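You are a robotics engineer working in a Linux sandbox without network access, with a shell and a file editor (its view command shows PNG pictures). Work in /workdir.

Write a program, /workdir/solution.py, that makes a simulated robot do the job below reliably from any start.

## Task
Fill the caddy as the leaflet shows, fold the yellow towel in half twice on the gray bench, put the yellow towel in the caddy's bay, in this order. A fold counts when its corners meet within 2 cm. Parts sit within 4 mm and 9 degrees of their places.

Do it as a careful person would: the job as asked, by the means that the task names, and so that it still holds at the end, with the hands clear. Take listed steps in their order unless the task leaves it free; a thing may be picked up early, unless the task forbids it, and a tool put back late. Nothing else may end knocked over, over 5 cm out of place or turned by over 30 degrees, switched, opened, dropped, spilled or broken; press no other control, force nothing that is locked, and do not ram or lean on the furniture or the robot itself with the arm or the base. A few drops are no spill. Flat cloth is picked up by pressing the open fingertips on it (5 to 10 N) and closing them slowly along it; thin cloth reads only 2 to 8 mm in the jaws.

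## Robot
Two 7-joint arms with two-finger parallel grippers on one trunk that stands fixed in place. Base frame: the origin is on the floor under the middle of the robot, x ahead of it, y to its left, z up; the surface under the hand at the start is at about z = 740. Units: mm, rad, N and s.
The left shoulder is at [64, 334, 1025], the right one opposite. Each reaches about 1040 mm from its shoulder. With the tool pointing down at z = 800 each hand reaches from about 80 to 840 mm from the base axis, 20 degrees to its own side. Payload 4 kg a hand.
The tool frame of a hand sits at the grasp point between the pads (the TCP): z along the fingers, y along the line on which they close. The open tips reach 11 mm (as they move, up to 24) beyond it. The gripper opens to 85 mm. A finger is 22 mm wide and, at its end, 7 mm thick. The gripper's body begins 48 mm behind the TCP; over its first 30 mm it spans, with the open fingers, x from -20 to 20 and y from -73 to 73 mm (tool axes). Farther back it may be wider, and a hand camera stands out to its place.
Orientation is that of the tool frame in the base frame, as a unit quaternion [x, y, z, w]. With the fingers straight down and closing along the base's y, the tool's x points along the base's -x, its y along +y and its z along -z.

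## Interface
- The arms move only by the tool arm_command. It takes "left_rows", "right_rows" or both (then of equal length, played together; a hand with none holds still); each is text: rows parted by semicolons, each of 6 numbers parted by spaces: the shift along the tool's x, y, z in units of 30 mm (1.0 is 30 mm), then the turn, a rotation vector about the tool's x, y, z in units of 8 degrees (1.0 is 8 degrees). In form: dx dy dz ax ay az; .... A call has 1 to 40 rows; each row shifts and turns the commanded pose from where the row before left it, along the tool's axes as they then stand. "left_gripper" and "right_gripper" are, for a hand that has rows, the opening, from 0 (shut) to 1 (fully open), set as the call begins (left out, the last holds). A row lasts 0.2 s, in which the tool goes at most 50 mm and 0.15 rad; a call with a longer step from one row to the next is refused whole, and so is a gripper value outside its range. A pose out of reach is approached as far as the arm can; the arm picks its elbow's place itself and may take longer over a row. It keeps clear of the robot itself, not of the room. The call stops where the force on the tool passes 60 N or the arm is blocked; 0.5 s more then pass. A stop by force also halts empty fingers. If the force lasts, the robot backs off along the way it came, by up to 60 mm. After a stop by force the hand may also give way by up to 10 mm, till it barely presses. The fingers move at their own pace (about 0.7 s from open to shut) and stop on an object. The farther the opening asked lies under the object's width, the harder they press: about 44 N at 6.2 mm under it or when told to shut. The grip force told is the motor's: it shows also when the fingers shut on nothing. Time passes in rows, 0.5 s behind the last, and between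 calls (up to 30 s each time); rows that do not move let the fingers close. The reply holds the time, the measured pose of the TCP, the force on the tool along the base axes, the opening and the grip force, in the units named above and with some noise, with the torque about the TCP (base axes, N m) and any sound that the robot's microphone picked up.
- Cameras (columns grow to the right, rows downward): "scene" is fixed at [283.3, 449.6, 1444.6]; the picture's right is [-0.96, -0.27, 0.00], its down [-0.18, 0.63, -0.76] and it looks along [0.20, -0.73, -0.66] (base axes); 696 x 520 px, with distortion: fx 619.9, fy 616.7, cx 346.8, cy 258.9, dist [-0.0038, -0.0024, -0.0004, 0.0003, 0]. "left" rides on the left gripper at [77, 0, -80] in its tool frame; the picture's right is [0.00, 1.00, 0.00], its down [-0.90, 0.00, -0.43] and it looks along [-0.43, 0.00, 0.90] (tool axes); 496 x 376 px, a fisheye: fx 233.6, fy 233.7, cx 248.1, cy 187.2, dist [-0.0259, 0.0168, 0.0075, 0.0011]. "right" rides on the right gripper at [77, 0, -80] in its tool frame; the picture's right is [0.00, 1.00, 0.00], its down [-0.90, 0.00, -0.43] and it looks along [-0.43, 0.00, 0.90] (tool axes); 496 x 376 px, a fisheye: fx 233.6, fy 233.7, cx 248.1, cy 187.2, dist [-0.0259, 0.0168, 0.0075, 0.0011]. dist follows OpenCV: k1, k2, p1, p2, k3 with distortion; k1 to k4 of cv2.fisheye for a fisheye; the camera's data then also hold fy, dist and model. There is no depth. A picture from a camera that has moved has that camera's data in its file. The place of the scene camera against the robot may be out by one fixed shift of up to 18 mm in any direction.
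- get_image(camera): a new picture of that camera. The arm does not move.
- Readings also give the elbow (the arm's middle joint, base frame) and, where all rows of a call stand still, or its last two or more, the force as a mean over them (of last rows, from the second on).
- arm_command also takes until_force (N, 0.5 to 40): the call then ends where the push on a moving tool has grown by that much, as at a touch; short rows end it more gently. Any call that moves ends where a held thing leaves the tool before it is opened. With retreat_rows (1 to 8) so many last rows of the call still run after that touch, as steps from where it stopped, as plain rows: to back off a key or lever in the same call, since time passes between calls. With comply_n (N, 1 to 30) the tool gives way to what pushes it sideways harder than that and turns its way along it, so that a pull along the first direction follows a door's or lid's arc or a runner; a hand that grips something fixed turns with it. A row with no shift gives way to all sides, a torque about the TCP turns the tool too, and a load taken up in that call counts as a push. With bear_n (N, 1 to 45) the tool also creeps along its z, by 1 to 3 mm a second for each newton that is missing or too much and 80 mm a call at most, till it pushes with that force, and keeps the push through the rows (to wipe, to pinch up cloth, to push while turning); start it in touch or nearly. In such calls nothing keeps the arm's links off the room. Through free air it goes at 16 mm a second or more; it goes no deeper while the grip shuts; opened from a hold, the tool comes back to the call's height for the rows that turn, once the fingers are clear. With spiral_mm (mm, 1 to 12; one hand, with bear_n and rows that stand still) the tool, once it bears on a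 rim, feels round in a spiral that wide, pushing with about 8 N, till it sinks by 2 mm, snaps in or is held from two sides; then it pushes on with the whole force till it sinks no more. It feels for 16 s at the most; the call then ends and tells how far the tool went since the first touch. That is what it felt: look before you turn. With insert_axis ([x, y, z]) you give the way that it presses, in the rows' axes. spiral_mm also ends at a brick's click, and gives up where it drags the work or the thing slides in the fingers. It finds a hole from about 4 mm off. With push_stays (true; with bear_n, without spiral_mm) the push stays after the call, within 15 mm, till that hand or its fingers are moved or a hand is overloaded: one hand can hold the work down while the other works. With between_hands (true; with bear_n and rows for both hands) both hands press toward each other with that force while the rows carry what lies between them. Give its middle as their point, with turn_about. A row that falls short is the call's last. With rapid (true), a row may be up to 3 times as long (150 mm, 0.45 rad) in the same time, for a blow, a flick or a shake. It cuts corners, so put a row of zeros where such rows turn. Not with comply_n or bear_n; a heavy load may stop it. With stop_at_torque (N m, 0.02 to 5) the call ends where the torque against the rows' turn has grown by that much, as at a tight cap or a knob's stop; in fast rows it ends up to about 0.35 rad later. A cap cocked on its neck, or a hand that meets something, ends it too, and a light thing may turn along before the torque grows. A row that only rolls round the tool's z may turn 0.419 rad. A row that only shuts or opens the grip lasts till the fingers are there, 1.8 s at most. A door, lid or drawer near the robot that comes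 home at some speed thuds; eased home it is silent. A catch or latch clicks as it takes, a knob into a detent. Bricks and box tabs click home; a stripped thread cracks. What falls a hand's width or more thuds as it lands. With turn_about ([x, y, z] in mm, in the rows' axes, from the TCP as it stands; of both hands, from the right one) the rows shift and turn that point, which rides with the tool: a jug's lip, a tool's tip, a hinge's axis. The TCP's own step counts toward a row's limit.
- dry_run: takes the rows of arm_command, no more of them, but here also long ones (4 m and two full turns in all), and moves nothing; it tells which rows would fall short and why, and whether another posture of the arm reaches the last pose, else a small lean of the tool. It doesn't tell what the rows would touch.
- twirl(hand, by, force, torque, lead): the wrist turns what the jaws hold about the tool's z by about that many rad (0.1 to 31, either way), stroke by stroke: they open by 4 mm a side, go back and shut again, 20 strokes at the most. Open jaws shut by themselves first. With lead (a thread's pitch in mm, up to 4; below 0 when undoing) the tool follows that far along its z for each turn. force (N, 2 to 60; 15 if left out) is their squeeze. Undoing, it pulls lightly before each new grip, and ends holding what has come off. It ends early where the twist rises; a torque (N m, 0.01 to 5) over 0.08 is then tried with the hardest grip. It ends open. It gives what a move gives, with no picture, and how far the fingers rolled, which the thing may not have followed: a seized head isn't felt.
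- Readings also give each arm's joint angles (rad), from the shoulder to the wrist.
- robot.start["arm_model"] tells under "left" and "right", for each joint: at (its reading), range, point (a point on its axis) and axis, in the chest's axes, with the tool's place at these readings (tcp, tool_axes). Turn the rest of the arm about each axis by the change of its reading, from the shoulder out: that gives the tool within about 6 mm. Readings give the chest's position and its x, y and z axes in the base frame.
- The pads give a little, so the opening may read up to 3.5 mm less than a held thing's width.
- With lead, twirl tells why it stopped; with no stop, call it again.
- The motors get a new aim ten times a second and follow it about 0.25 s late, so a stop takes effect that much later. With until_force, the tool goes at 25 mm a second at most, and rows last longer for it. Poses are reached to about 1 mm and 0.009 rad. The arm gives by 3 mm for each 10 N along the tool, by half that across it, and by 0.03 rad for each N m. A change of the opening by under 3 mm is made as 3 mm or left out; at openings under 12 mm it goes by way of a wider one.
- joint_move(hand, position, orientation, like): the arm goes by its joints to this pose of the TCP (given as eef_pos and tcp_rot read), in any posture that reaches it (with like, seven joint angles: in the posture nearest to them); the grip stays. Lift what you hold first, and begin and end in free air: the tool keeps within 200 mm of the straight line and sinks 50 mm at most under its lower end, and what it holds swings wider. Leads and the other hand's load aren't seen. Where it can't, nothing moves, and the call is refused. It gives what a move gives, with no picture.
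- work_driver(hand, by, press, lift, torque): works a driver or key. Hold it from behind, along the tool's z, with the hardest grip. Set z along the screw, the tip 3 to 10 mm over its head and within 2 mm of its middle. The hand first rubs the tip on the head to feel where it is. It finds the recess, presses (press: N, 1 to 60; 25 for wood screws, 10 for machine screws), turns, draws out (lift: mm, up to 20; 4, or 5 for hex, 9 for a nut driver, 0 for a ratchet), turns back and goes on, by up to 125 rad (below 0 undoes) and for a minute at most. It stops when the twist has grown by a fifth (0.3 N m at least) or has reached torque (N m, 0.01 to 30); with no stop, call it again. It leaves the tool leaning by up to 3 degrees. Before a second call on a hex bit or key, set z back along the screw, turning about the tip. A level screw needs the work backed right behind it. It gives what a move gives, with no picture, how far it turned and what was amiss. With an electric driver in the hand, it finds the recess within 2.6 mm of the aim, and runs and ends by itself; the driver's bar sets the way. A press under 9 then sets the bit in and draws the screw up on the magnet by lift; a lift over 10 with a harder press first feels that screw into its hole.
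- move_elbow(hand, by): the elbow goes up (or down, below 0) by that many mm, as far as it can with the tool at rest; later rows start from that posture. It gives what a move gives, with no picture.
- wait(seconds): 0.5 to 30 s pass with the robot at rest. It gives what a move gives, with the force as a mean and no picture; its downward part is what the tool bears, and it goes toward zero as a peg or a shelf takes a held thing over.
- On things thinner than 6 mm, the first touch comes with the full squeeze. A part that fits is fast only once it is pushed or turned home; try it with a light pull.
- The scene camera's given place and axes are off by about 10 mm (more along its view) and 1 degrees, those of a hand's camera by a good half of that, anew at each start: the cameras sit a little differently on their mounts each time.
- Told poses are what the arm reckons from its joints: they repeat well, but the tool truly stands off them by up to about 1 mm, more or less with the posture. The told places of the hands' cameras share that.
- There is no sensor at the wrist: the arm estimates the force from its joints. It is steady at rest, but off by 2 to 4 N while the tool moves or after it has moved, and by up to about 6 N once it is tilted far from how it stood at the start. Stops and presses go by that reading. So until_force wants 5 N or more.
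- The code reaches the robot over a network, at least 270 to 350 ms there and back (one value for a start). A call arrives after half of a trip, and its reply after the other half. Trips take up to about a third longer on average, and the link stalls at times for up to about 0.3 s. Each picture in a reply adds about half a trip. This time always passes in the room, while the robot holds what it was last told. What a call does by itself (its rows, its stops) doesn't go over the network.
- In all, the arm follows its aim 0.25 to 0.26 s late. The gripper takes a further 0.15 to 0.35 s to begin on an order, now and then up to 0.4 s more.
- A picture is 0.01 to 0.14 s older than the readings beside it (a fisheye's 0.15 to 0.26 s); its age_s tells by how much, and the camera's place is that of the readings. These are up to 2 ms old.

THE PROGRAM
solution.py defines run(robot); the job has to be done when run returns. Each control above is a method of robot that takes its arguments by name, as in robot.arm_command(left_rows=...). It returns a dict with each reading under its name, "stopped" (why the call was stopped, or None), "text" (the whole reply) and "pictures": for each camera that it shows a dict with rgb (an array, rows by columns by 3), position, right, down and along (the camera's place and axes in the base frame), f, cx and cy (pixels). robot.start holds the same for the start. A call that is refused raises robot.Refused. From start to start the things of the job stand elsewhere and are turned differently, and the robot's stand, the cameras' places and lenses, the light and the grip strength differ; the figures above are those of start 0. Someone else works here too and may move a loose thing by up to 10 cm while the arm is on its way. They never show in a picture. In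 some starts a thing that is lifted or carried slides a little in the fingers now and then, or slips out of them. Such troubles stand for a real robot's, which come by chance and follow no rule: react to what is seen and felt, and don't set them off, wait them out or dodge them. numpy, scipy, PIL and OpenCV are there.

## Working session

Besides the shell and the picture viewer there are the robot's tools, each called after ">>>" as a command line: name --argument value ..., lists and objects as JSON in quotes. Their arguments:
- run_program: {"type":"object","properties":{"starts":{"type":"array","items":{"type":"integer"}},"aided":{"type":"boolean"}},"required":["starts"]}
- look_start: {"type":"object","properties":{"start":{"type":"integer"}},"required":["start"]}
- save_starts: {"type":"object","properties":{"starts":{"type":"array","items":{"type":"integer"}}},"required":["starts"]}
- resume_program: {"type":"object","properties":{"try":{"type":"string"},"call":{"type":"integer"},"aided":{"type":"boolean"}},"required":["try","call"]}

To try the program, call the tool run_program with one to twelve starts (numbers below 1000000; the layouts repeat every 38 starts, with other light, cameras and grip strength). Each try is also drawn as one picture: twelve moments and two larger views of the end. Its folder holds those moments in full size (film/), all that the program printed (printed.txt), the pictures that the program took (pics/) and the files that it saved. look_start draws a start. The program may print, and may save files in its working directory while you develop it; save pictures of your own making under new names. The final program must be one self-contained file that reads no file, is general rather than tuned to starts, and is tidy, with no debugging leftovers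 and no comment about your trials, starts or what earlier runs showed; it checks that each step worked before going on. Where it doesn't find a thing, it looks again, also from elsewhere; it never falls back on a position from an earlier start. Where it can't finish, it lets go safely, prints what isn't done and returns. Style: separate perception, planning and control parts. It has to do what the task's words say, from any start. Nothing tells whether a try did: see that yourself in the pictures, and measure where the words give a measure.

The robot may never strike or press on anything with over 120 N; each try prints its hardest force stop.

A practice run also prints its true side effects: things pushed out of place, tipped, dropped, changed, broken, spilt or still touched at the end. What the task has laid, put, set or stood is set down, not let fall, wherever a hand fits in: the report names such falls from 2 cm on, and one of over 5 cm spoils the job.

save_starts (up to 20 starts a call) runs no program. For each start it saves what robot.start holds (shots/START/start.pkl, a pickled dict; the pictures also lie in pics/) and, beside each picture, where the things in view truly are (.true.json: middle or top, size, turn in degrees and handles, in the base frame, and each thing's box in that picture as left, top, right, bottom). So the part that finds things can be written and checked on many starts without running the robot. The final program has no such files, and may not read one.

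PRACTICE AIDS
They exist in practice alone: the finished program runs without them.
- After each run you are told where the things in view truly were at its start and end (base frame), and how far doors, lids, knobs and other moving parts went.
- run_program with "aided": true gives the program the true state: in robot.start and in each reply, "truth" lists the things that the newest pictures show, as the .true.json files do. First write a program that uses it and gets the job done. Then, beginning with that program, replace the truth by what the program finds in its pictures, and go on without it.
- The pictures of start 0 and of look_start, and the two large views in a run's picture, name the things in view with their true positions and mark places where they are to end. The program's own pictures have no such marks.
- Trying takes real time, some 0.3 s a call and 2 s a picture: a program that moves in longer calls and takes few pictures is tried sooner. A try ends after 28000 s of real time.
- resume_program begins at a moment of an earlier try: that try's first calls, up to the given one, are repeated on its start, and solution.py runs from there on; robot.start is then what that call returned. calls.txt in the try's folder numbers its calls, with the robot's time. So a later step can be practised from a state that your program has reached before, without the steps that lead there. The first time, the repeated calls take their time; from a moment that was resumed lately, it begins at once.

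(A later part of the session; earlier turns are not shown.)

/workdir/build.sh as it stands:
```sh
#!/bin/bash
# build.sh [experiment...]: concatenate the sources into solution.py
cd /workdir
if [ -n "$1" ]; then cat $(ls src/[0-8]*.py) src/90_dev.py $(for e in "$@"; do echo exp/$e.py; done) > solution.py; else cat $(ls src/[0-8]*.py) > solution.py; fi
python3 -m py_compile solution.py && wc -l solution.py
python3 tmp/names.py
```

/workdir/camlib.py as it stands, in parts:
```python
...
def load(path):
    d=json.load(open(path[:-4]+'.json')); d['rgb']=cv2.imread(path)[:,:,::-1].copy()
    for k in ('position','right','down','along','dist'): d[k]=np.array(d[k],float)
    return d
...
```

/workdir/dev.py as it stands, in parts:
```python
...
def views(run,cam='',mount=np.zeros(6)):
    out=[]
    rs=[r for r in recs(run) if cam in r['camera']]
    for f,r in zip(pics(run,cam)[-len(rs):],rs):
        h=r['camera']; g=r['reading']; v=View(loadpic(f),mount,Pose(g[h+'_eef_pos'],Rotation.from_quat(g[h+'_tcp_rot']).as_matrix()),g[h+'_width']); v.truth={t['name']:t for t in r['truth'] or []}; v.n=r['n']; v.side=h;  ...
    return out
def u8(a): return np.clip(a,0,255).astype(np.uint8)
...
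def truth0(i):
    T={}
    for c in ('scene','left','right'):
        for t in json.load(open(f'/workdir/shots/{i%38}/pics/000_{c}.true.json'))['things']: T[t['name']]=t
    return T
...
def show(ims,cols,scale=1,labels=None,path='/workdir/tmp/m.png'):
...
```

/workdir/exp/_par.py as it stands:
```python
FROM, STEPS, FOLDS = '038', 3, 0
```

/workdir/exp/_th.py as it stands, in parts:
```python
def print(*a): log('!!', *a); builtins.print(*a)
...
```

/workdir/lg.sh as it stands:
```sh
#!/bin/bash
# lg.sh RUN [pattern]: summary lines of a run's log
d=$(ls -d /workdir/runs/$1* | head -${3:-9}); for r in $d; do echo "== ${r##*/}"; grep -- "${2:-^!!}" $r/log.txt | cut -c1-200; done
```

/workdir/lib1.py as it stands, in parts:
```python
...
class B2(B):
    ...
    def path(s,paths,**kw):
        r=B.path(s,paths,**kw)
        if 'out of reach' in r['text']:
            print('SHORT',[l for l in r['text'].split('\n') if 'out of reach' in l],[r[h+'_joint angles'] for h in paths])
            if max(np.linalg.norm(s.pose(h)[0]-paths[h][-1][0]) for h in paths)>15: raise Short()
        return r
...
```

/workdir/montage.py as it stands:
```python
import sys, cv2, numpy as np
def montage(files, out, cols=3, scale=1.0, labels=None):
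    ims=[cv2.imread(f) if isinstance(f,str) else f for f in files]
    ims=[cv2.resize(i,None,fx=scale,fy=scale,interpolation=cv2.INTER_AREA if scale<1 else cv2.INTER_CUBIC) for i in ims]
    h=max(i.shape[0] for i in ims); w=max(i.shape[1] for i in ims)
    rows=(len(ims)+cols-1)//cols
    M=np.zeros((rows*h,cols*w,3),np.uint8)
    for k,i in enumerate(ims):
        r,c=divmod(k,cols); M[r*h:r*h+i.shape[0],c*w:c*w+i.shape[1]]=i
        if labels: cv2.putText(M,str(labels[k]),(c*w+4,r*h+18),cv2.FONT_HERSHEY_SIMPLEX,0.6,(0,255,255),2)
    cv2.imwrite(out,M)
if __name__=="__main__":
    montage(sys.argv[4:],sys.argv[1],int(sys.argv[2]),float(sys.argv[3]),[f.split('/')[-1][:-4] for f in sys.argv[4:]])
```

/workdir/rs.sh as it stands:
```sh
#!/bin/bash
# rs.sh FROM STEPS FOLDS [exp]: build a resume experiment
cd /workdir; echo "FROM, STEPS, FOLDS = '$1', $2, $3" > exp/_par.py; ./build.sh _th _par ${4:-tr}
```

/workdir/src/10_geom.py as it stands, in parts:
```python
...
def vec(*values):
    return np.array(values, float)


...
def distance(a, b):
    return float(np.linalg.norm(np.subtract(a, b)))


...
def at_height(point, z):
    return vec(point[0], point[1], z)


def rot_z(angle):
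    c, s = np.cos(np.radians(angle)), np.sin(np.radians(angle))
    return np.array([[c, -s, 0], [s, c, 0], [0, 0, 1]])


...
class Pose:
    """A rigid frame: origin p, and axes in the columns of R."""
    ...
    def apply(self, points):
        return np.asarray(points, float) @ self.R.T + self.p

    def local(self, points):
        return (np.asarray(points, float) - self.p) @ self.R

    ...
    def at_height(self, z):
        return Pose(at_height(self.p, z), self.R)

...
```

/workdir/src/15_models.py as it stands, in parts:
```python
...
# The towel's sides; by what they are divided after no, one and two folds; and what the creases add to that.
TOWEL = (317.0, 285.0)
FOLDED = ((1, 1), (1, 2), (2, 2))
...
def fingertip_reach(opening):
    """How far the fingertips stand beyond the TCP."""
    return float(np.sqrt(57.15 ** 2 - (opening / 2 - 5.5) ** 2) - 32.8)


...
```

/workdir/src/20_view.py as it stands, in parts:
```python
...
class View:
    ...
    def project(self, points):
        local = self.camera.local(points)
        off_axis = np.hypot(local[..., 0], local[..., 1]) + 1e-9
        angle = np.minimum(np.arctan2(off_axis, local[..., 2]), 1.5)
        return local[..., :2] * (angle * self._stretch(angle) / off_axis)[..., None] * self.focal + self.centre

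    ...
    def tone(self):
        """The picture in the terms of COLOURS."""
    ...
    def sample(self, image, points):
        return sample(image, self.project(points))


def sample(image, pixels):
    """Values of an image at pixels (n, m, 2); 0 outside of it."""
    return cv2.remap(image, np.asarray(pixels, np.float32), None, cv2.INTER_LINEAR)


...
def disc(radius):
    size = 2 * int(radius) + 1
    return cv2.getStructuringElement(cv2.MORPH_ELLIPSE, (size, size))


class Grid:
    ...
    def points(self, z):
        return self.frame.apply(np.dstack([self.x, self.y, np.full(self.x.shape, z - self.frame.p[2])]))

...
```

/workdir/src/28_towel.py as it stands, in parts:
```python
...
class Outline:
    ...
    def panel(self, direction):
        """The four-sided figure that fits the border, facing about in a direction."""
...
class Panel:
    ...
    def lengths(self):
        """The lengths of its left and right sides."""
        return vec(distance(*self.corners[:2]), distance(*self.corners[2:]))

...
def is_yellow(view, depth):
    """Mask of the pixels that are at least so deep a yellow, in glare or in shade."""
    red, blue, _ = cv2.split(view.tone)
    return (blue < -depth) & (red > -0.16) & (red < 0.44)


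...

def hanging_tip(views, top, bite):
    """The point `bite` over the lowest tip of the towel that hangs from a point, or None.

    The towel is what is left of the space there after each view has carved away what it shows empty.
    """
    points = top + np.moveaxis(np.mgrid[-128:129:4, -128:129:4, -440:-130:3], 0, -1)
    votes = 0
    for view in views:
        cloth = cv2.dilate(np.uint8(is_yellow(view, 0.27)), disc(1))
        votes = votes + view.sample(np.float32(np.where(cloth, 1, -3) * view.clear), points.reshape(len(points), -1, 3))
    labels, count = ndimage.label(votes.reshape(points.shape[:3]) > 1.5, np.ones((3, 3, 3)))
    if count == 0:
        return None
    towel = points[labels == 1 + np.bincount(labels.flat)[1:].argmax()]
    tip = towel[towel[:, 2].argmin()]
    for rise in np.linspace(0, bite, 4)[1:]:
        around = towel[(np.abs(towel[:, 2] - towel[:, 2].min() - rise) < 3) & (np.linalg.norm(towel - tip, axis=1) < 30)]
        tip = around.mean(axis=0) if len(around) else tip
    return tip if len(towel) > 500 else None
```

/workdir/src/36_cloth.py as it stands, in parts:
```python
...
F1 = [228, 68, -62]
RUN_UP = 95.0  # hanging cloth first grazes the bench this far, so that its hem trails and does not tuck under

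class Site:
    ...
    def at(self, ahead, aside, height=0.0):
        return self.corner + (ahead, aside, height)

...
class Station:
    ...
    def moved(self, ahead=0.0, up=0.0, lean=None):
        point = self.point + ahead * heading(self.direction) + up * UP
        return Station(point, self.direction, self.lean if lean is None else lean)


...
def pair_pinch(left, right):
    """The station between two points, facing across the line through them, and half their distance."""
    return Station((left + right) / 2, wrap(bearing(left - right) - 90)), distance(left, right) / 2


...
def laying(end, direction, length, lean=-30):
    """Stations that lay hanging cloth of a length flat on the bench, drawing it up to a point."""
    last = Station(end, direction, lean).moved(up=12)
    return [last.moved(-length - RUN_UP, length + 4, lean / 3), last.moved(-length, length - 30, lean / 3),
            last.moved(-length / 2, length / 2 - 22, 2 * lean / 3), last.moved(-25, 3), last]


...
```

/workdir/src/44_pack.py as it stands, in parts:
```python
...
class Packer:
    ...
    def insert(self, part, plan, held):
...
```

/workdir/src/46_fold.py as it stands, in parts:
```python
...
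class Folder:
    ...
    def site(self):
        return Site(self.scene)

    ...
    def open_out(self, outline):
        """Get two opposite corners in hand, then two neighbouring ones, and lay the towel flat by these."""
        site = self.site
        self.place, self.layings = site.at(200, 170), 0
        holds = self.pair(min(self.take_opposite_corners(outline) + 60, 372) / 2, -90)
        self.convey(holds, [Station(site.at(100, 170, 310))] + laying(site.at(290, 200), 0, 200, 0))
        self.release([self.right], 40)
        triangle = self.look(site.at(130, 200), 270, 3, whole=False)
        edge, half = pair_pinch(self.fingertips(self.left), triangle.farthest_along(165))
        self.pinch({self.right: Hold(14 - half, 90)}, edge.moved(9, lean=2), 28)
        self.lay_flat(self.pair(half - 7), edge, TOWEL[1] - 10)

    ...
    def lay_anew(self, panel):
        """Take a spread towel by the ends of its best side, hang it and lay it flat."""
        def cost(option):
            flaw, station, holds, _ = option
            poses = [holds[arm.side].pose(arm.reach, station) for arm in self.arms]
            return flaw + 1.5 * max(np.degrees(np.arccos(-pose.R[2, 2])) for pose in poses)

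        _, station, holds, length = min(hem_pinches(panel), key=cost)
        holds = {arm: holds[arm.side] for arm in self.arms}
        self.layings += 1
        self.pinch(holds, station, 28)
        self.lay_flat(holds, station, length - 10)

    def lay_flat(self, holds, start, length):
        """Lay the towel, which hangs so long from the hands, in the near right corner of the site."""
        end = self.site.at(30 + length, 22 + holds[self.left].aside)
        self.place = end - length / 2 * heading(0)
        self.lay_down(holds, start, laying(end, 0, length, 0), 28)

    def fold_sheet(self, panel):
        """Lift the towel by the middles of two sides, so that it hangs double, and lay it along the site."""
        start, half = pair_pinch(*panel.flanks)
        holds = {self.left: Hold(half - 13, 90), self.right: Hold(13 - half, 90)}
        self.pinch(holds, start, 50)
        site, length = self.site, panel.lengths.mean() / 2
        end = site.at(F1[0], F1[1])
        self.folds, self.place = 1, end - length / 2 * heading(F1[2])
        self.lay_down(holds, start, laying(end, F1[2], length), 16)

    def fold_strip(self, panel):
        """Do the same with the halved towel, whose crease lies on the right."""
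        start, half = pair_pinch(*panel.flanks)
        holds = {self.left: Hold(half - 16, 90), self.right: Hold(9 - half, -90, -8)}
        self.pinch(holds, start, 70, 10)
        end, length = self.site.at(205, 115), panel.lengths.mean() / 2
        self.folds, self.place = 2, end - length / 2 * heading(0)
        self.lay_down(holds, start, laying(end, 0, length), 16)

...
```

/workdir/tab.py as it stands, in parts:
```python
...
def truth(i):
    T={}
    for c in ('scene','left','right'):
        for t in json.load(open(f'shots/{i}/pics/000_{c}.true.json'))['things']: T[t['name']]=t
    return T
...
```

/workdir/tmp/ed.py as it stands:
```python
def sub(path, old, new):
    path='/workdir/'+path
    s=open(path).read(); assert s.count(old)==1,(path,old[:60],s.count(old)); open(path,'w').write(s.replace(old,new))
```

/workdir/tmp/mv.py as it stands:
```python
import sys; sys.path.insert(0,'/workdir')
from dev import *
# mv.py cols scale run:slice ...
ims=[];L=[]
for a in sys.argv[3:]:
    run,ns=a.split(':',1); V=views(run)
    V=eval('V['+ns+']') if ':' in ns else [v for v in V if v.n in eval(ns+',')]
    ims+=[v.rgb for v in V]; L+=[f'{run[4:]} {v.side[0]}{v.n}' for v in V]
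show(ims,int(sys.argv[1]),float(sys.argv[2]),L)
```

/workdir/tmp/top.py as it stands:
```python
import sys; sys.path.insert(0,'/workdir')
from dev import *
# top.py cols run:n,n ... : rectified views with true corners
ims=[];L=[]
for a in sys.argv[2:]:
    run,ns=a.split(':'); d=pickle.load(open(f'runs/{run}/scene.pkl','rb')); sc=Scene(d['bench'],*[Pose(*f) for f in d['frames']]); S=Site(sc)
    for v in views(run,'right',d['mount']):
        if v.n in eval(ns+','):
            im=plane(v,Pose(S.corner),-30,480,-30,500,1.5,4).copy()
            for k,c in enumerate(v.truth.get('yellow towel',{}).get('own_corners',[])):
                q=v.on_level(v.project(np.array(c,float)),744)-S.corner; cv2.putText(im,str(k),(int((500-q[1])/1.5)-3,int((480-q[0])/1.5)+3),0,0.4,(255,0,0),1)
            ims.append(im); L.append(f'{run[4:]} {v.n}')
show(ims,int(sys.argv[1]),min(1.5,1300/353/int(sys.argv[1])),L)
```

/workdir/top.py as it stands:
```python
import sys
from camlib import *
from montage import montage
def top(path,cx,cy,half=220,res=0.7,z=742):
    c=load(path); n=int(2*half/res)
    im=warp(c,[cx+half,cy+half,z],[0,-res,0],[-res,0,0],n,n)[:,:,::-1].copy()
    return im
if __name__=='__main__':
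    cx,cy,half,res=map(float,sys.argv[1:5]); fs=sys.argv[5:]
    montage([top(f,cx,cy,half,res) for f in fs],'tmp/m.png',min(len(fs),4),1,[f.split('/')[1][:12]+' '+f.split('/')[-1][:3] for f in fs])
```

```bash
cd /workdir; python3 tmp/top.py 4 041_start8:2,15,30 042_start7:15,30,43; cat > tmp/trace.py <<'EOF'
import sys; sys.path.insert(0,'/workdir')
from dev import *
# trace.py run first last : corners in the frame between the hands
T=pickle.load(open(glob.glob(f'runs/{sys.argv[1]}*/trace.pkl')[0],'rb'))
I=lambda a: str(np.round(a).astype(int).tolist()).replace(', ',',')
for t in T:
    if int(sys.argv[2])<=t['n']<=int(sys.argv[3]):
        P=[Pose(t[h][0],Rotation.from_quat(t[h][1]).as_matrix()).apply(vec(0,0,fingertip_reach(t[h][2]))) for h in ('left','right')]
        s,half=pair_pinch(*[at_height(p,740) for p in P]); F=Pose(s.point,rot_z(s.direction))
        print(t['n'],t['t'],f'dir{s.direction:.0f} half{half:.0f} z',I([p[2]-740 for p in P]),'w',t['left'][2],t['right'][2],I(F.local(t['C'])))
EOF
python3 tmp/trace.py 041 4 13; python3 tmp/trace.py 041 18 28; python3 tmp/trace.py 042 18 28;python3 tmp/trace.py 042 33 41
```

```text
4 472.6 dir-4 half142 z [100,100] w 49.6 50.0 [[-143,-157,7],[150,-149,1],[135,152,25],[-144,158,2]]
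5 473.9 dir-4 half141 z [53,53] w 49.6 50.0 [[-144,-157,7],[150,-149,1],[135,152,25],[-144,158,2]]
6 476.7 dir-4 half142 z [8,7] w 49.6 50.0 [[-143,-157,7],[150,-149,1],[135,152,25],[-144,159,2]]
7 478.8 dir-4 half142 z [2,1] w 50.4 50.4 [[-144,-157,7],[149,-149,1],[134,152,25],[-145,158,2]]
8 481.8 dir-4 half140 z [5,2] w 2.9 7.6 [[-122,-157,7],[130,-149,1],[109,165,17],[-120,158,2]]
9 487.2 dir-61 half142 z [177,175] w 2.5 3.2 [[7,-157,56],[9,-158,53],[26,150,50],[-18,156,55]]
10 491.6 dir-62 half142 z [10,12] w 2.5 3.2 [[-119,-149,21],[-105,-154,13],[-115,161,1],[-117,161,2]]
11 493.8 dir-62 half142 z [10,12] w 16.3 16.3 [[-121,-150,20],[-106,-154,12],[-117,160,1],[-119,160,2]]
12 496.2 dir-59 half138 z [105,102] w 16.3 16.3 [[-138,-139,20],[-124,-144,12],[-117,170,1],[-119,170,2]]
13 499.6 dir-1 half256 z [250,102] w 16.3 16.3 [[-74,-140,20],[-71,-155,12],[198,6,1],[197,8,2]]
18 512.4 dir25 half54 z [53,54] w 69.9 70.5 [[-154,61,20],[-158,47,12],[155,73,1],[155,75,2]]
19 515.2 dir25 half54 z [8,8] w 69.9 70.5 [[-153,62,19],[-157,48,12],[155,70,1],[156,71,3]]
20 517.3 dir25 half53 z [3,3] w 70.9 71.6 [[-156,64,17],[-158,48,12],[154,70,1],[155,71,3]]
21 523.3 dir26 half51 z [3,3] w 4.0 5.1 [[-124,68,10],[-128,55,5],[124,66,1],[124,66,3]]
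22 525.3 dir26 half51 z [3,3] w 4.0 5.1 [[-125,68,10],[-129,55,5],[123,67,1],[124,67,3]]
23 526.9 dir26 half51 z [3,3] w 4.0 3.6 [[-125,68,10],[-129,54,5],[123,68,1],[124,68,3]]
24 531.7 dir1 half54 z [188,186] w 4.0 3.6 [[-25,74,67],[-21,57,54],[-15,67,60],[10,73,63]]
25 535.4 dir-0 half55 z [13,12] w 4.0 3.6 [[-125,74,14],[-134,57,10],[-123,71,2],[-100,74,1]]
26 537.7 dir-1 half54 z [13,12] w 16.0 15.6 [[-126,75,14],[-134,57,10],[-124,72,2],[-100,75,1]]
27 540.0 dir-2 half60 z [105,104] w 16.0 15.6 [[-89,20,14],[-95,2,10],[-86,17,2],[-63,21,1]]
28 543.0 dir12 half231 z [250,104] w 16.0 15.6 [[-68,-132,14],[-78,-148,10],[-65,-136,2],[-42,-137,1]]
18 240.7 dir6 half133 z [53,53] w 49.6 50.4 [[-157,147,4],[-146,-146,1],[152,-151,5],[160,141,1]]
19 243.5 dir6 half133 z [7,8] w 49.6 50.4 [[-157,147,4],[-145,-146,1],[153,-150,5],[160,142,1]]
20 245.6 dir6 half133 z [2,1] w 50.0 50.7 [[-156,147,4],[-146,-146,1],[152,-151,5],[160,142,1]]
21 251.6 dir6 half132 z [2,1] w 2.9 2.5 [[-140,147,4],[-128,-147,1],[140,-150,2],[140,145,1]]
22 253.5 dir6 half132 z [2,1] w 3.6 2.5 [[-141,147,4],[-128,-147,1],[140,-150,2],[141,145,1]]
23 255.0 dir6 half132 z [2,1] w 2.5 2.5 [[-141,147,4],[-128,-147,1],[140,-150,2],[141,145,1]]
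24 260.4 dir-62 half132 z [187,186] w 2.5 2.5 [[-34,143,48],[2,-142,57],[5,-148,45],[17,145,46]]
25 264.1 dir-62 half132 z [12,12] w 2.5 2.5 [[-144,147,4],[-132,-148,1],[-111,-153,1],[-108,144,1]]
26 265.5 dir-62 half132 z [12,12] w 16.3 16.3 [[-143,147,4],[-132,-148,1],[-110,-153,1],[-107,144,1]]
27 268.0 dir-60 half130 z [106,102] w 16.3 16.3 [[-149,156,4],[-150,-140,1],[-128,-145,1],[-114,151,1]]
28 271.3 dir-0 half254 z [250,102] w 16.3 16.3 [[172,18,4],[-84,-130,1],[-78,-151,1],[186,-15,1]]
33 283.7 dir28 half65 z [53,53] w 70.5 69.9 [[149,82,4],[-147,70,1],[-151,49,1],[146,47,1]]
34 286.6 dir27 half65 z [8,8] w 70.5 69.9 [[149,83,4],[-147,69,1],[-151,48,1],[146,47,1]]
35 288.6 dir28 half64 z [3,2] w 71.2 71.2 [[149,81,4],[-147,71,1],[-151,50,1],[146,46,1]]
36 294.6 dir28 half62 z [3,2] w 4.0 4.0 [[115,84,4],[-114,70,1],[-120,50,1],[116,48,1]]
37 299.5 dir-0 half65 z [179,176] w 4.0 4.0 [[14,81,61],[-9,66,70],[-1,58,58],[-15,58,60]]
38 303.1 dir-0 half65 z [14,11] w 3.6 4.0 [[-98,84,1],[-110,71,13],[-112,64,1],[-102,78,14]]
39 304.8 dir-0 half67 z [13,11] w 15.6 16.0 [[-98,83,1],[-111,67,14],[-112,64,4],[-103,74,16]]
40 307.2 dir-0 half70 z [103,100] w 15.6 16.0 [[-116,85,1],[-129,69,14],[-130,66,4],[-121,76,16]]
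41 310.1 dir13 half236 z [251,100] w 15.6 16.0 [[-78,-59,1],[-94,-72,14],[-96,-74,4],[-85,-67,16]]
```

View /workdir/tmp/m.png

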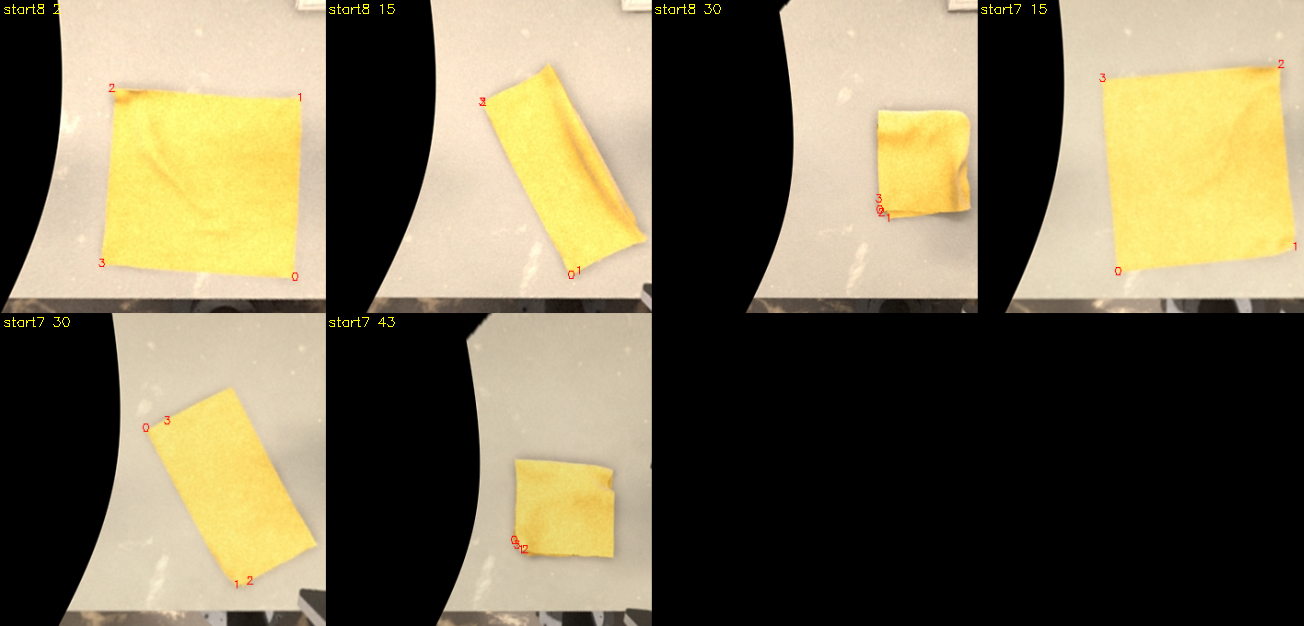

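```bash
cd /workdir; python3 tmp/trace.py 042 6 13; python3 tmp/trace.py 041 32 40; grep -n "^  #3[2-9]" runs/041*/log.txt | sed 's/q\[[^]]*\]//g' | cut -c1-150
```

```text
6 210.9 dir5 half133 z [8,8] w 27.9 27.9 [[308,134,1],[267,-143,9],[-7,-150,7],[-10,146,3]]
7 213.0 dir5 half133 z [1,0] w 27.9 28.3 [[306,134,1],[265,-143,9],[-7,-149,8],[-12,145,3]]
8 214.8 dir5 half132 z [1,1] w 1.5 2.1 [[293,141,1],[268,-148,15],[0,-141,15],[-1,145,4]]
9 219.6 dir0 half133 z [341,339] w 1.5 2.1 [[-41,119,36],[-21,-164,67],[1,-144,354],[0,146,345]]
10 224.9 dir0 half133 z [10,13] w 1.5 2.1 [[-300,118,4],[-262,-172,1],[1,-142,28],[-1,145,13]]
11 226.5 dir0 half133 z [10,13] w 27.6 27.9 [[-300,119,4],[-261,-172,1],[13,-147,25],[10,141,19]]
12 228.8 dir0 half134 z [104,109] w 27.6 27.9 [[-300,119,4],[-262,-172,1],[35,-149,5],[16,143,1]]
13 231.6 dir25 half263 z [250,108] w 27.6 27.9 [[-170,91,4],[-255,-190,1],[26,-291,5],[128,-17,1]]
32 552.9 dir17 half231 z [249,52] w 16.0 85.1 [[-94,-128,14],[-111,-138,9],[-98,-129,3],[-75,-132,1]]
33 555.7 dir17 half231 z [249,8] w 16.0 85.1 [[-94,-128,14],[-110,-138,9],[-98,-129,3],[-75,-131,1]]
34 557.8 dir17 half231 z [250,3] w 16.0 85.7 [[-94,-128,14],[-111,-138,9],[-99,-129,3],[-75,-132,1]]
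35 562.6 dir13 half226 z [249,3] w 16.0 4.4 [[-64,-140,16],[-83,-145,10],[-73,-136,3],[-50,-137,1]]
36 571.5 dir14 half402 z [249,10] w 16.0 4.4 [[98,-354,22],[93,-333,19],[101,-336,11],[96,-352,7]]
37 572.5 dir14 half402 z [249,10] w 16.0 4.4 [[98,-354,22],[93,-334,19],[101,-336,11],[96,-352,7]]
38 574.8 dir14 half402 z [249,23] w 16.0 85.1 [[103,-348,21],[96,-326,18],[105,-330,10],[99,-346,7]]
39 577.1 dir14 half402 z [249,115] w 16.0 85.1 [[103,-348,21],[96,-327,18],[105,-330,10],[100,-346,7]]
40 580.5 dir13 half420 z [249,165] w 16.0 85.1 [[115,-328,21],[108,-307,18],[117,-310,10],[112,-327,7]]
40:  #32 arm_c t552.9 r326 r[651.1 -12.8 803.1] F[-0.4  1.4  0.4] w85.1/0   
41:  #33 arm_c t555.7 r330 r[650.9 -13.2 758.8] F[-0.5  1.8 -0.4] w85.1/0  {'until_force': 13} 
42:  #34 arm_c t557.8 r339 r[651.7 -12.4 753.1] F[-2.9  1.8  9.8] w85.7/0  {'bear_n': 10} 
43:  #35 arm_c t562.6 r371 r[616.  -11.7 767.5] F[ 4.4  1.5 10. ] w4.4/27  {'bear_n': 10, 'right_gripper': 0.0} 
45:  #36 arm_c t571.5 r439 r[ 713.3 -351.1  773.8] F[0.5 2.8 2. ] w4.4/27   
46:  #37 arm_c t572.5 r446 r[ 713.2 -351.2  773.8] F[0.5 2.7 1.8] w4.4/27   
47:  #38 arm_c t574.8 r459 r[ 713.8 -351.4  773.8] F[-1.1  1.4 -0.9] w85.1/0  {'right_gripper': 1.0} 
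48:  #39 arm_c t577.1 r462 r[ 713.6 -351.   866.2] F[ 0.2  1.5 -1.8] w85.1/0   
```

View /workdir/runs/041_start8/film.png

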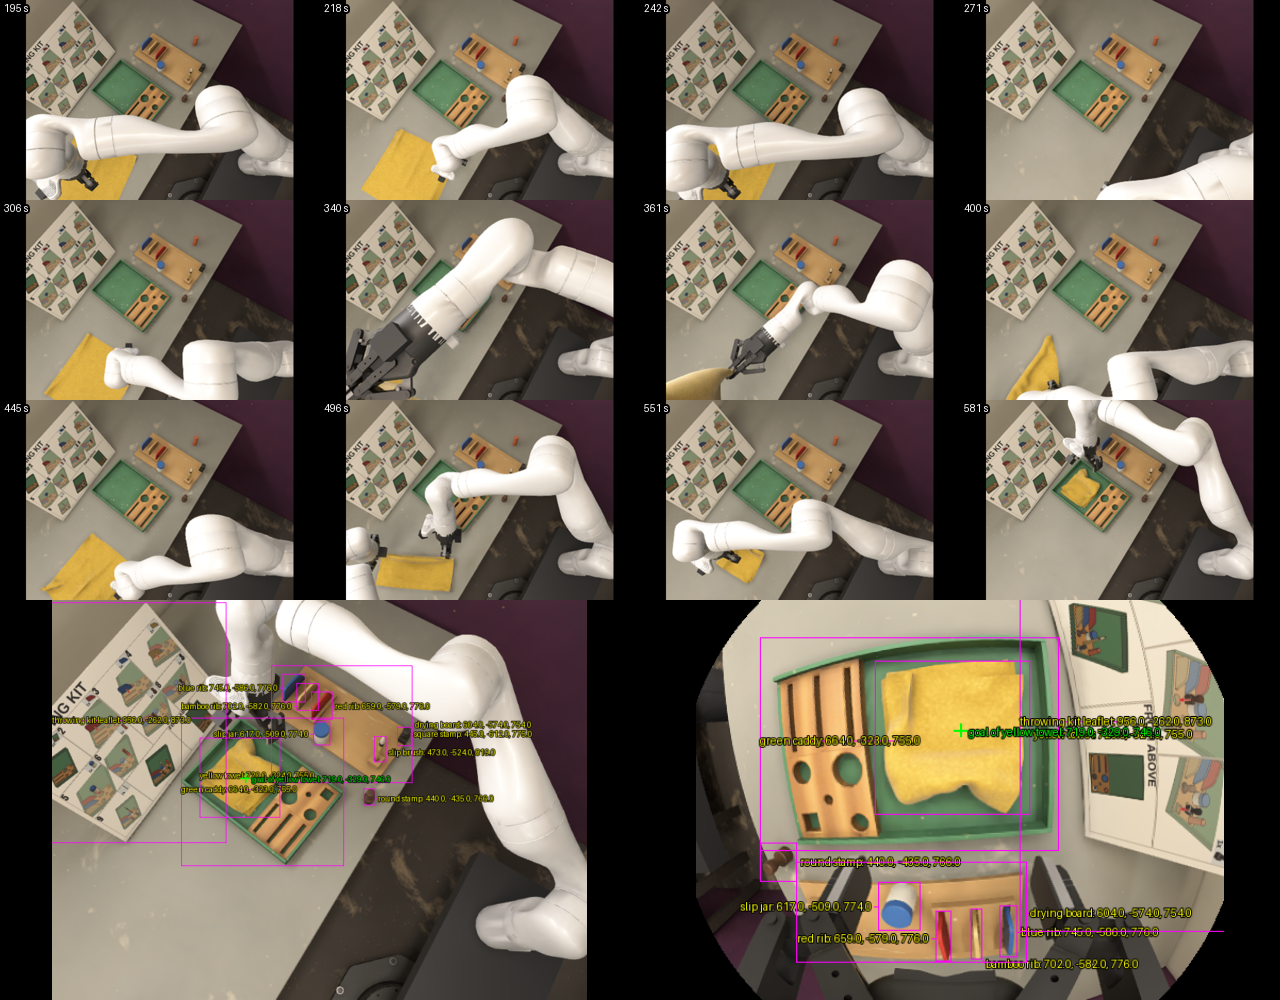

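```bash
cd /workdir; cat > tmp/e1.py <<'EOF'
import sys; sys.path.insert(0,'/workdir/tmp')
from ed import sub
F='src/46_fold.py'; C='src/36_cloth.py'
sub(C,'RUN_UP = 95.0','RUN_UP = 105.0')
sub(C,'''    return [last.moved(-length - RUN_UP, length + 4, lean / 3), last.moved(-length, length - 30, lean / 3),
            last.moved(-length / 2, length / 2 - 22, 2 * lean / 3), last.moved(-25, 3), last]''',
'''    return [last.moved(-length - RUN_UP, length, lean / 3), last.moved(-length, length - 38, lean / 3),
            last.moved(-length / 2, length / 2 - 25, 2 * lean / 3), last.moved(-25, 3), last]''')
sub(F,'''site, length = self.site, panel.lengths.mean() / 2
''','''site, length = self.site, panel.lengths.mean() / 2 - 19
''')
sub(F,'''end, length = self.site.at(205, 115), panel.lengths.mean() / 2
''','''end, length = self.site.at(205, 115), panel.lengths.mean() / 2 - 30
''')
sub(F,'station, length - 10)','station, length - 18)')
sub(F,'edge, TOWEL[1] - 10)','edge, TOWEL[1] - 14)')
sub(F,'self.site.at(30 + length, 22','self.site.at(40 + length, 22')
EOF
python3 tmp/e1.py; ./rs.sh 038 3 0
```

```text
2658 solution.py
```

>>> resume_program --try "040_start8" --call 188 --aided true

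```text
start 8: the program ran to its end; ended at 579 s after 41 calls; force stops 0; side effects: none; picture: runs/043_start8/film.png
truly, at the start (base frame, mm): green caddy middle [664.0, -323.0, 755.0], turned -96.0 degrees; bamboo rib middle [702.0, -582.0, 776.0], turned -95.0 degrees; blue rib middle [745.0, -586.0, 776.0], turned -95.0 degrees; red rib middle [659.0, -579.0, 776.0], turned -95.0 degrees; slip jar middle [617.0, -509.0, 774.0], turned -156.0 degrees; texture roller middle [545.0, -725.0, 773.0], turned 30.0 degrees; round stamp middle [440.0, -435.0, 766.0], turned -101.0 degrees; square stamp middle [445.0, -612.0, 775.0], turned -180.0 degrees; slip brush middle [473.0, -524.0, 819.0], turned -95.0 degrees; yellow towel middle [696.0, -34.0, 759.0], its own corners [[652.0, -42.0, 741.0], [618.0, 41.0, 757.0], [743.0, -54.0, 768.0], [746.0, -127.0, 741.0]], 24% lying open; gray bench top [785.0, -270.0, 740.0], turned -90.0 degrees; caddy's bay top [719.0, -329.0, 746.0], turned -96.0 degrees; drying board middle [604.0, -574.0, 754.0], turned -95.0 degrees
truly, at the end (base frame, mm): green caddy middle [664.0, -323.0, 755.0], turned -96.0 degrees; bamboo rib middle [702.0, -582.0, 776.0], turned -95.0 degrees; blue rib middle [745.0, -586.0, 776.0], turned -95.0 degrees; red rib middle [659.0, -579.0, 776.0], turned -95.0 degrees; slip jar middle [617.0, -509.0, 774.0], turned -156.0 degrees; texture roller middle [545.0, -725.0, 773.0], turned 30.0 degrees; round stamp middle [440.0, -435.0, 766.0], turned -101.0 degrees; square stamp middle [445.0, -612.0, 775.0], turned -180.0 degrees; slip brush middle [473.0, -524.0, 819.0], turned -95.0 degrees; yellow towel middle [716.0, -322.0, 755.0], its own corners [[788.0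, -258.0, 761.0], [791.0, -261.0, 758.0], [794.0, -260.0, 752.0], [791.0, -261.0, 749.0]], 22% lying open; gray bench top [785.0, -270.0, 740.0], turned -90.0 degrees; caddy's bay top [719.0, -329.0, 746.0], turned -96.0 degrees; drying board middle [604.0, -574.0, 754.0], turned -95.0 degrees; throwing kit leaflet middle [956.0, -262.0, 873.0], turned -89.0 degrees
DONE 13 [[116,78,21],[119,76,18],[122,77,12],[119,76,9]]
```

>>> resume_program --try "038_start7" --call 81 --aided true

```text
start 7: the program ran to its end; ended at 371 s after 76 calls; force stops 0; side effects: none; picture: runs/044_start7/film.png
truly, at the start (base frame, mm): green caddy middle [610.0, -217.0, 755.0], turned -84.0 degrees; bamboo rib middle [623.0, -454.0, 776.0], turned -87.0 degrees; blue rib middle [666.0, -452.0, 776.0], turned -87.0 degrees; red rib middle [580.0, -456.0, 776.0], turned -87.0 degrees; slip jar middle [785.0, -543.0, 765.0], turned -40.0 degrees; texture roller middle [496.0, -630.0, 773.0], turned 53.0 degrees; round stamp middle [565.0, -584.0, 766.0], turned 108.0 degrees; square stamp middle [616.0, -376.0, 775.0], turned -11.0 degrees; slip brush middle [388.0, -425.0, 819.0], turned -87.0 degrees; yellow towel middle [596.0, 51.0, 758.0], its own corners [[558.0, 61.0, 743.0], [508.0, 123.0, 764.0], [673.0, 19.0, 741.0], [651.0, -46.0, 748.0]], 24% lying open; gray bench top [735.0, -170.0, 740.0], turned -90.0 degrees; caddy's bay top [664.0, -211.0, 746.0], turned -84.0 degrees; drying board middle [525.0, -459.0, 754.0], turned -87.0 degrees
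truly, at the end (base frame, mm): green caddy middle [610.0, -217.0, 755.0], turned -84.0 degrees; bamboo rib middle [623.0, -454.0, 776.0], turned -87.0 degrees; blue rib middle [666.0, -452.0, 776.0], turned -87.0 degrees; red rib middle [580.0, -456.0, 776.0], turned -87.0 degrees; slip jar middle [785.0, -543.0, 765.0], turned -40.0 degrees; texture roller middle [496.0, -630.0, 773.0], turned 53.0 degrees; round stamp middle [565.0, -584.0, 766.0], turned 108.0 degrees; square stamp middle [616.0, -376.0, 775.0], turned -11.0 degrees; slip brush middle [388.0, -425.0, 819.0], turned -87.0 degrees; yellow towel middle [520.0, 79.0, 757.0], its own corners [[563.0, 126.0, 741.0], [425.0, 86.0, 741.0], [486.0, 132.0, 741.0], [578.0, 67.0, 741.0]], 26% lying open; gray bench top [735.0, -170.0, 740.0], turned -90.0 degrees; caddy's bay top [664.0, -211.0, 746.0], turned -84.0 degrees
towel: no two opposite corners were found
FAILED
```

```bash
cd /workdir; ./lg.sh 043; ./lg.sh 044
```

```text
== 043_start8
!!   panel#2 f0 [577,97] -4 L [289.1 291.8] W [304.6 315. ] stray [6,2,3,4] blunt [0,2,3,2] C [[-144,-156,7],[149,-149,1],[135,152,25],[-144,159,2]] [280,293,302,316]
!! STEP fold_sheet #2 t467.0
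!!   pinch l w2.5 at[193,310] corner 119 r w7.6 at[174,29] corner 123
!!   panel#17 f1 [596,45] 26 L [314.2 314.9] W [149.8 130. ] stray [4,5,7,4] blunt [6,2,4,3] C [[-158,58,9],[-159,64,6],[157,73,1],[156,67,4]] [7,7]
!! STEP fold_strip #17 t506.7
!!   pinch l w4.4 at[182,164] corner 123 r w4.0 at[232,67] corner 175
!!   panel#30 f2 [552,43] 1 L [156.2 160.1] W [145.3 144.5] stray [3,7,7,3] blunt [4,3,10,2] C [[-79,66,14],[-76,70,9],[-76,72,4],[-66,73,1]] [20]
!! STEP stow #30 t546.3
!!   pinch r w7.2 at[165,117] corner 99
!!   panel#41 f2 [715,-318] -1 L [148.9 154.2] W [121.  146.1] stray [4,9,9,4] blunt [4,4,13,1] C [[72,62,21],[75,59,18],[78,60,12],[75,59,9]] [13]
!! DONE 13 [[116,78,21],[119,76,18],[122,77,12],[119,76,9]]
== 044_start7
!!   panel#2 f0 [543,87] 4 L [315.2 293.2] W [291.3 293.1] stray [2,4,11,12] blunt [4,2,3,16] C [[163,142,1],[129,-136,9],[-145,-149,7],[-155,146,3]] [274,280,295,318]
!! STEP lay_anew #2 t201.4
!!   pinch l w1.1 at[49,259] corner 14 r w2.1 at[74,-3] corner 17
!!   panel#15 f0 [546,101] 5 L [308.2 309.3] W [289.2 296.1] stray [5,8,8,5] blunt [7,2,12,1] C [[-155,148,4],[-147,-148,1],[156,-149,9],[161,136,1]] [285,296,302,315]
!! STEP fold_sheet #15 t234.1
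!!   pinch l w2.9 at[194,283] corner 129 r w2.5 at[218,19] corner 129
!!   panel#30 f1 [543,73] 27 L [293.3 297.3] W [142.4 158.4] stray [5,4,5,5] blunt [1,6,1,3] C [[151,70,4],[-143,75,3],[-146,72,5],[149,56,1]] [5,14]
!! STEP open_out #30 t273.8
!!   pinch r w1.5 at[108,7] corner 122
!!   tip [-18,55,-274] true [48,7,-320]
!!   caught l w2.1 L277 corner0 [16,-24,60] z [1102,1309,1252,1075]
!!   tip [-29,-39,-252] true [-23,-18,-278]
!!   caught r w2.1 L254 corner1 [24,-2,49] z [1252,1117,1165,1339]
!!   tip [-33,81,-246] true [51,39,-297]
!!   caught l w2.1 L256 corner3 [47,30,86] z [1151,1381,1274,1097]
!! towel: no two opposite corners were found
!!   look#76 area 0.26 cut 0 C [[221,175,1],[83,135,1],[144,181,1],[236,116,1]]
!! FAILED 
```

```bash
cd /workdir; cat > tmp/a.py <<'EOF'
import sys; sys.path.insert(0,'/workdir')
from dev import *
D={}
for f in sorted(glob.glob('runs/*/rec.pkl')):
    s=int(f.split('start')[1].split('/')[0])
    for r in pickle.load(open(f,'rb')):
        for t in r['truth'] or []:
            if t['name']=='yellow towel' and 'own_corners' in t:
                C=np.array(t['own_corners'],float)
                if C[:,2].max()<775: D.setdefault(s,[]).append([distance(C[k],C[(k+1)%4]) for k in range(4)])
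for s,v in D.items():
    v=np.array(v)
    if v.max()>260: print(s,len(v),np.sort(v,axis=0)[-3:].round().T.tolist())
print(truth0(7)['yellow towel'])
EOF
python3 tmp/a.py; python3 tmp/mv.py 3 0.85 044_start7:38,40,42,62,64,66 2>&1 | tail -1; grep -n "img" runs/044_start7/log.txt | tr '\n' ' '
```

```text
13 40 [[235.0, 263.0, 263.0], [203.0, 237.0, 240.0], [181.0, 182.0, 184.0], [205.0, 215.0, 215.0]]
21 71 [[261.0, 268.0, 268.0], [257.0, 257.0, 271.0], [243.0, 245.0, 250.0], [290.0, 314.0, 314.0]]
8 54 [[293.0, 293.0, 295.0], [314.0, 316.0, 317.0], [293.0, 293.0, 293.0], [317.0, 317.0, 317.0]]
7 210 [[294.0, 296.0, 296.0], [317.0, 318.0, 318.0], [295.0, 295.0, 297.0], [318.0, 318.0, 318.0]]
20 25 [[284.0, 288.0, 295.0], [262.0, 275.0, 292.0], [244.0, 263.0, 275.0], [303.0, 303.0, 305.0]]
{'name': 'yellow towel', 'centre': [596.0, 51.0, 758.0], 'corners': [[518.0, 12.0, 765.0], [651.0, -46.0, 748.0], [714.0, 36.0, 755.0], [508.0, 123.0, 764.0]], 'top_z': 796.0, 'own_corners': [[558.0, 61.0, 743.0], [508.0, 123.0, 764.0], [673.0, 19.0, 741.0], [651.0, -46.0, 748.0]], 'lies_open': 0.24, 'box': [398, 158, 468, 241]}
ValueError: max() iterable argument is empty
2:#2 img right 18:#15 img right 36:#30 img right 48:#39 img left 50:#41 img left 52:#43 img left 61:#50 img right 63:#52 img right 65:#54 img right 74:#61 img left 76:#63 img left 78:#65 img left 92:#76 img right 
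```

```bash
cd /workdir; python3 tmp/mv.py 3 0.85 044_start7:39,41,43,61,63,65 2>&1 | tail -1
```

```text
(no output)
```

View /workdir/tmp/m.png

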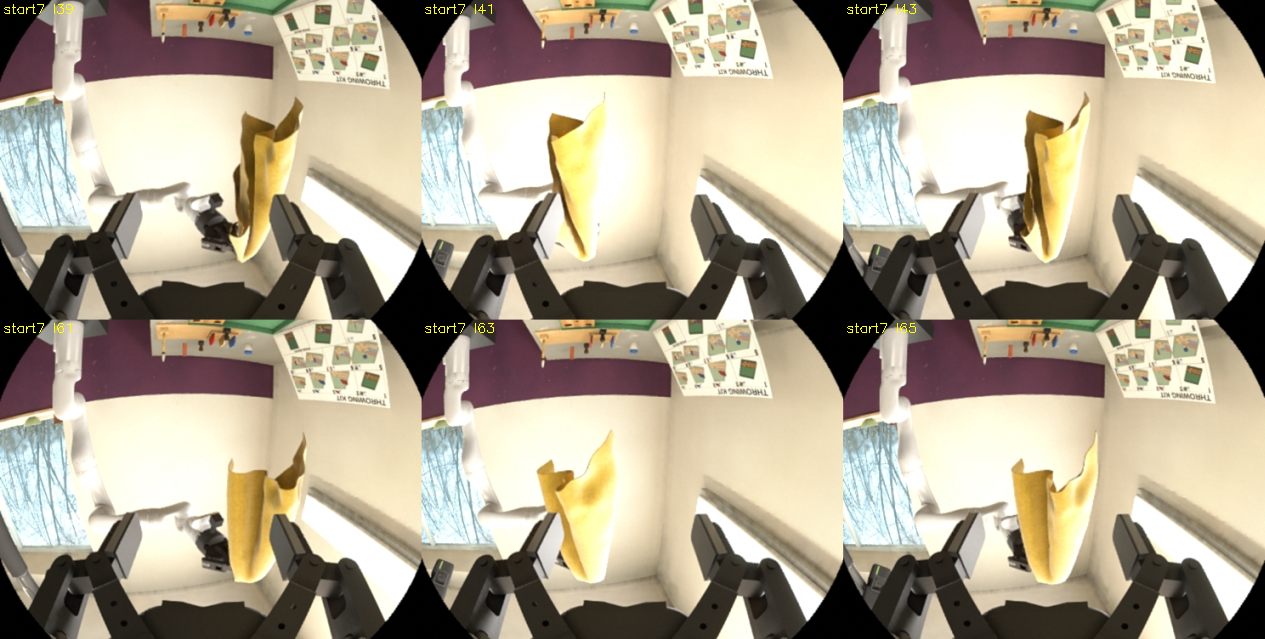

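```bash
cd /workdir; cat tmp/hull.py; cat > tmp/a.py <<'EOF'
import sys; sys.path.insert(0,'/workdir')
from dev import *
ims=[]
for v in views('044_start7','left'):
    if v.n in (39,41,43,61,63,65):
        red,blue,_=cv2.split(v.tone); im=u8(v.rgb*0.5)
        for d,c in ((0.08,(0,0,255)),(0.14,(0,255,0)),(0.2,(255,0,255)),(0.27,(255,255,0))): im[is_yellow(v,d)]=c
        q=v.project(np.array(v.truth['yellow towel']['own_corners'],float))
        for p in q: cv2.circle(im,tuple(p.astype(int)),3,(255,0,0),1)
        ims.append(im[40:280,150:400])
show(ims,6,0.87)
EOF
python3 tmp/a.py
```

```text
import sys; sys.path.insert(0,'/workdir')
from dev import *
import time
for run in sys.argv[1:]:
    m=mount_of(run); V=views(run); R={r['n']:r['reading'] for r in recs(run)}
    V=[v for v in V if abs(v.tool.R[2,2])<0.6]
    k=0; n=2 if run.startswith('037') else 3
    for k in range(0,len(V)-n+1,n):
        vs=V[k:k+n]; o='left' if vs[0].side=='right' else 'right'; g=R[vs[0].n]
        for v in vs:
            if v.side=='right': v.set_mount(m)
        top=Pose(g[o+'_eef_pos'],Rotation.from_quat(g[o+'_tcp_rot']).as_matrix()).apply(FINGERTIPS)
        t0=time.time(); t=hanging_tip(vs,top,18); C=np.array(vs[-1].truth['yellow towel']['own_corners']); c=C[C[:,2].argmin()]
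        print(run,vs[0].side,vs[0].n,(c-top).round(),None if t is None else (t-c).round(),f'{time.time()-t0:.2f}')
```

View /workdir/tmp/m.png

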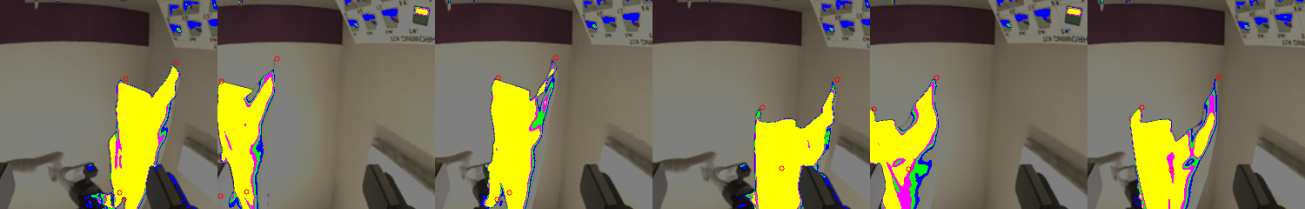

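```bash
cd /workdir; cat > tmp/e1.py <<'EOF'
import sys; sys.path.insert(0,'/workdir/tmp')
from ed import sub
T='src/28_towel.py'
sub(T,'''def hanging_tip''','''def silhouette(view):
    """Mask of the towel against the room; its thin tips may be only a little yellower than the wall."""
    sure = np.uint8(is_yellow(view, 0.27))
    near, around = (cv2.dilate(sure, disc(radius)) > 0 for radius in (14, 30))
    wall = np.median(view.tone[around & ~near, 1]) if sure.any() else 0.0
    return cv2.dilate(np.uint8(near & is_yellow(view, np.clip(0.09 - wall, 0.08, 0.27))), disc(1)) > 0


def hanging_tip''')
sub(T,'''        cloth = cv2.dilate(np.uint8(is_yellow(view, 0.27)), disc(1))
        votes = votes + view.sample(np.float32(np.where(cloth, 1, -3) * view.clear), points.reshape(len(points), -1, 3))
''','''        vote = np.float32(np.where(silhouette(view), 1, -3) * view.clear)
        votes = votes + view.sample(vote, points.reshape(len(points), -1, 3))
''')
sub('src/15_models.py','TOWEL = (317.0, 285.0)','TOWEL = (317.0, 294.0)')
EOF
python3 tmp/e1.py; grep -n "def mount_of" -A6 dev.py; sed -i "s/m=mount_of(run); V=views(run)/m=pickle.load(open(f'runs\/{run}\/scene.pkl','rb'))['mount']; V=views(run)/" tmp/hull.py; python3 tmp/hull.py 038_start7 038_start8 038_start20 038_start21 040_start8 044_start7
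```

```text
57:def mount_of(run):
58-    for l in open(f'/workdir/runs/{run}/log.txt'):
59-        if l.startswith('> mount'): return np.array(eval(l[8:]))
60-def events(run,pat):
61-    out=[];last=None
62-    for l in open(f'/workdir/runs/{run}/log.txt'):
63-        m=re.match(r'#(\d+) img',l)
038_start7 left 29 [ -38.   46. -371.] [  2. -13.  18.] 0.23
038_start7 right 40 [  31.  -73. -337.] [-4. 12. 17.] 0.22
038_start7 right 105 [ -22.  -73. -328.] [-16.  40.   8.] 0.22
038_start7 left 116 [ -11.   49. -302.] [-7. -1. 21.] 0.19
038_start8 left 29 [ -41.   33. -374.] [ 6. -8. 18.] 0.20
038_start8 right 40 [   3.  -61. -323.] [-11.  12.  18.] 0.20
038_start8 right 105 [ -14.  -48. -338.] [-10.  -2.  12.] 0.19
038_start8 left 116 [  -4.   55. -312.] [ 4. 11. 16.] 0.19
038_start20 left 29 [ -21.   47. -389.] [  2. -27.  15.] 0.21
038_start20 right 40 [  -5.  -88. -327.] [-0.  4. 22.] 0.22
038_start20 left 78 [ -39.   41. -377.] [ -6. -23.  18.] 0.20
038_start20 right 89 [   1.  -34. -330.] [ 8. -5. 19.] 0.21
038_start21 left 29 [   9.   57. -381.] [ 10. -20.  43.] 0.20
038_start21 right 40 [  -7.  -68. -286.] [-7. -8. 20.] 0.20
038_start21 left 51 [ -21.   39. -344.] [-16.  12.  27.] 0.20
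038_start21 right 89 [ -24.   29. -332.] [ 9. -3. 21.] 0.20
038_start21 left 100 [ -29.    1. -332.] [-5. -5. 27.] 0.20
040_start8 left 49 [ -10.   50. -348.] [ 11. -11.  16.] 0.20
040_start8 right 63 [  11.  -33. -341.] [11.  5. 12.] 0.21
044_start7 left 39 [  48.    7. -320.] [-14.   8.  33.] 0.20
044_start7 right 50 [ -24.  -18. -278.] [ -5. -16.  21.] 0.20
044_start7 left 61 [  51.   39. -297.] [-84.  49.  46.] 0.20
```

```bash
cd /workdir; for d in 2 3 4; do sed -i -E "s/0.08, 0.27\)\)\), disc\([0-9]\)\)/0.08, 0.27))), disc($d))/" src/28_towel.py; python3 tmp/hull.py 038_start7 038_start8 038_start20 038_start21 040_start8 044_start7 | sed -E 's/^[^]]*\] //; s/ 0\.[0-9]+$//' > tmp/h$d.txt; done; paste tmp/h2.txt tmp/h3.txt tmp/h4.txt
```

```text
[  2. -15.  18.]	[  1. -13.  18.]	[  2. -14.  15.]
[-3. 13. 14.]	[-5. 10. 14.]	[ 0. 17. 11.]
[-16.  37.   8.]	[-6. 59. -4.]	[-6. 62. -4.]
[-6. -1. 21.]	[-7. -0. 18.]	[-6. -1. 18.]
[ 6. -6. 15.]	[ 6. -9. 15.]	[ 6. -9. 12.]
[-13.   8.  18.]	[-11.  10.  15.]	[-13.   8.  15.]
[-10.   8.   9.]	[-9. -0.  9.]	[-7. 17.  6.]
[ 3.  9. 16.]	[ 3. 10. 16.]	[ 4. 10. 13.]
[  1. -28.  12.]	[  1. -28.  12.]	[  1. -32.   9.]
[ 0.  2. 19.]	[-0.  1. 19.]	[-0.  2. 19.]
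[ -6. -22.  18.]	[ -6. -27.  15.]	[ -6. -23.  15.]
[  2. -13.  19.]	[ -2. -16.  19.]	[34. 55. 10.]
[ 12. -22.  43.]	[ 14. -24.  40.]	[ 12. -23.  40.]
[-7. -7. 20.]	[-7. -7. 17.]	[-7. -7. 17.]
[-16.  12.  27.]	[-16.  13.  24.]	[-16.  11.  24.]
[ 8. -1. 18.]	[ 8. -1. 18.]	[ 7.  1. 15.]
[-5. -5. 24.]	[-5. -5. 24.]	[-5. -7. 21.]
[ 11. -15.  13.]	[ 11. -16.  13.]	[  9. -13.  10.]
[ 8. -2.  9.]	[38. 70.  3.]	[38. 70.  0.]
[-15.  10.  30.]	[-15.  10.  30.]	[-16.  14.  30.]
[ -4. -20.  21.]	[ -5. -13.  18.]	[ -4. -21.  18.]
[-84.  50.  43.]	[-83.  51.  43.]	[-83.  50.  43.]
```

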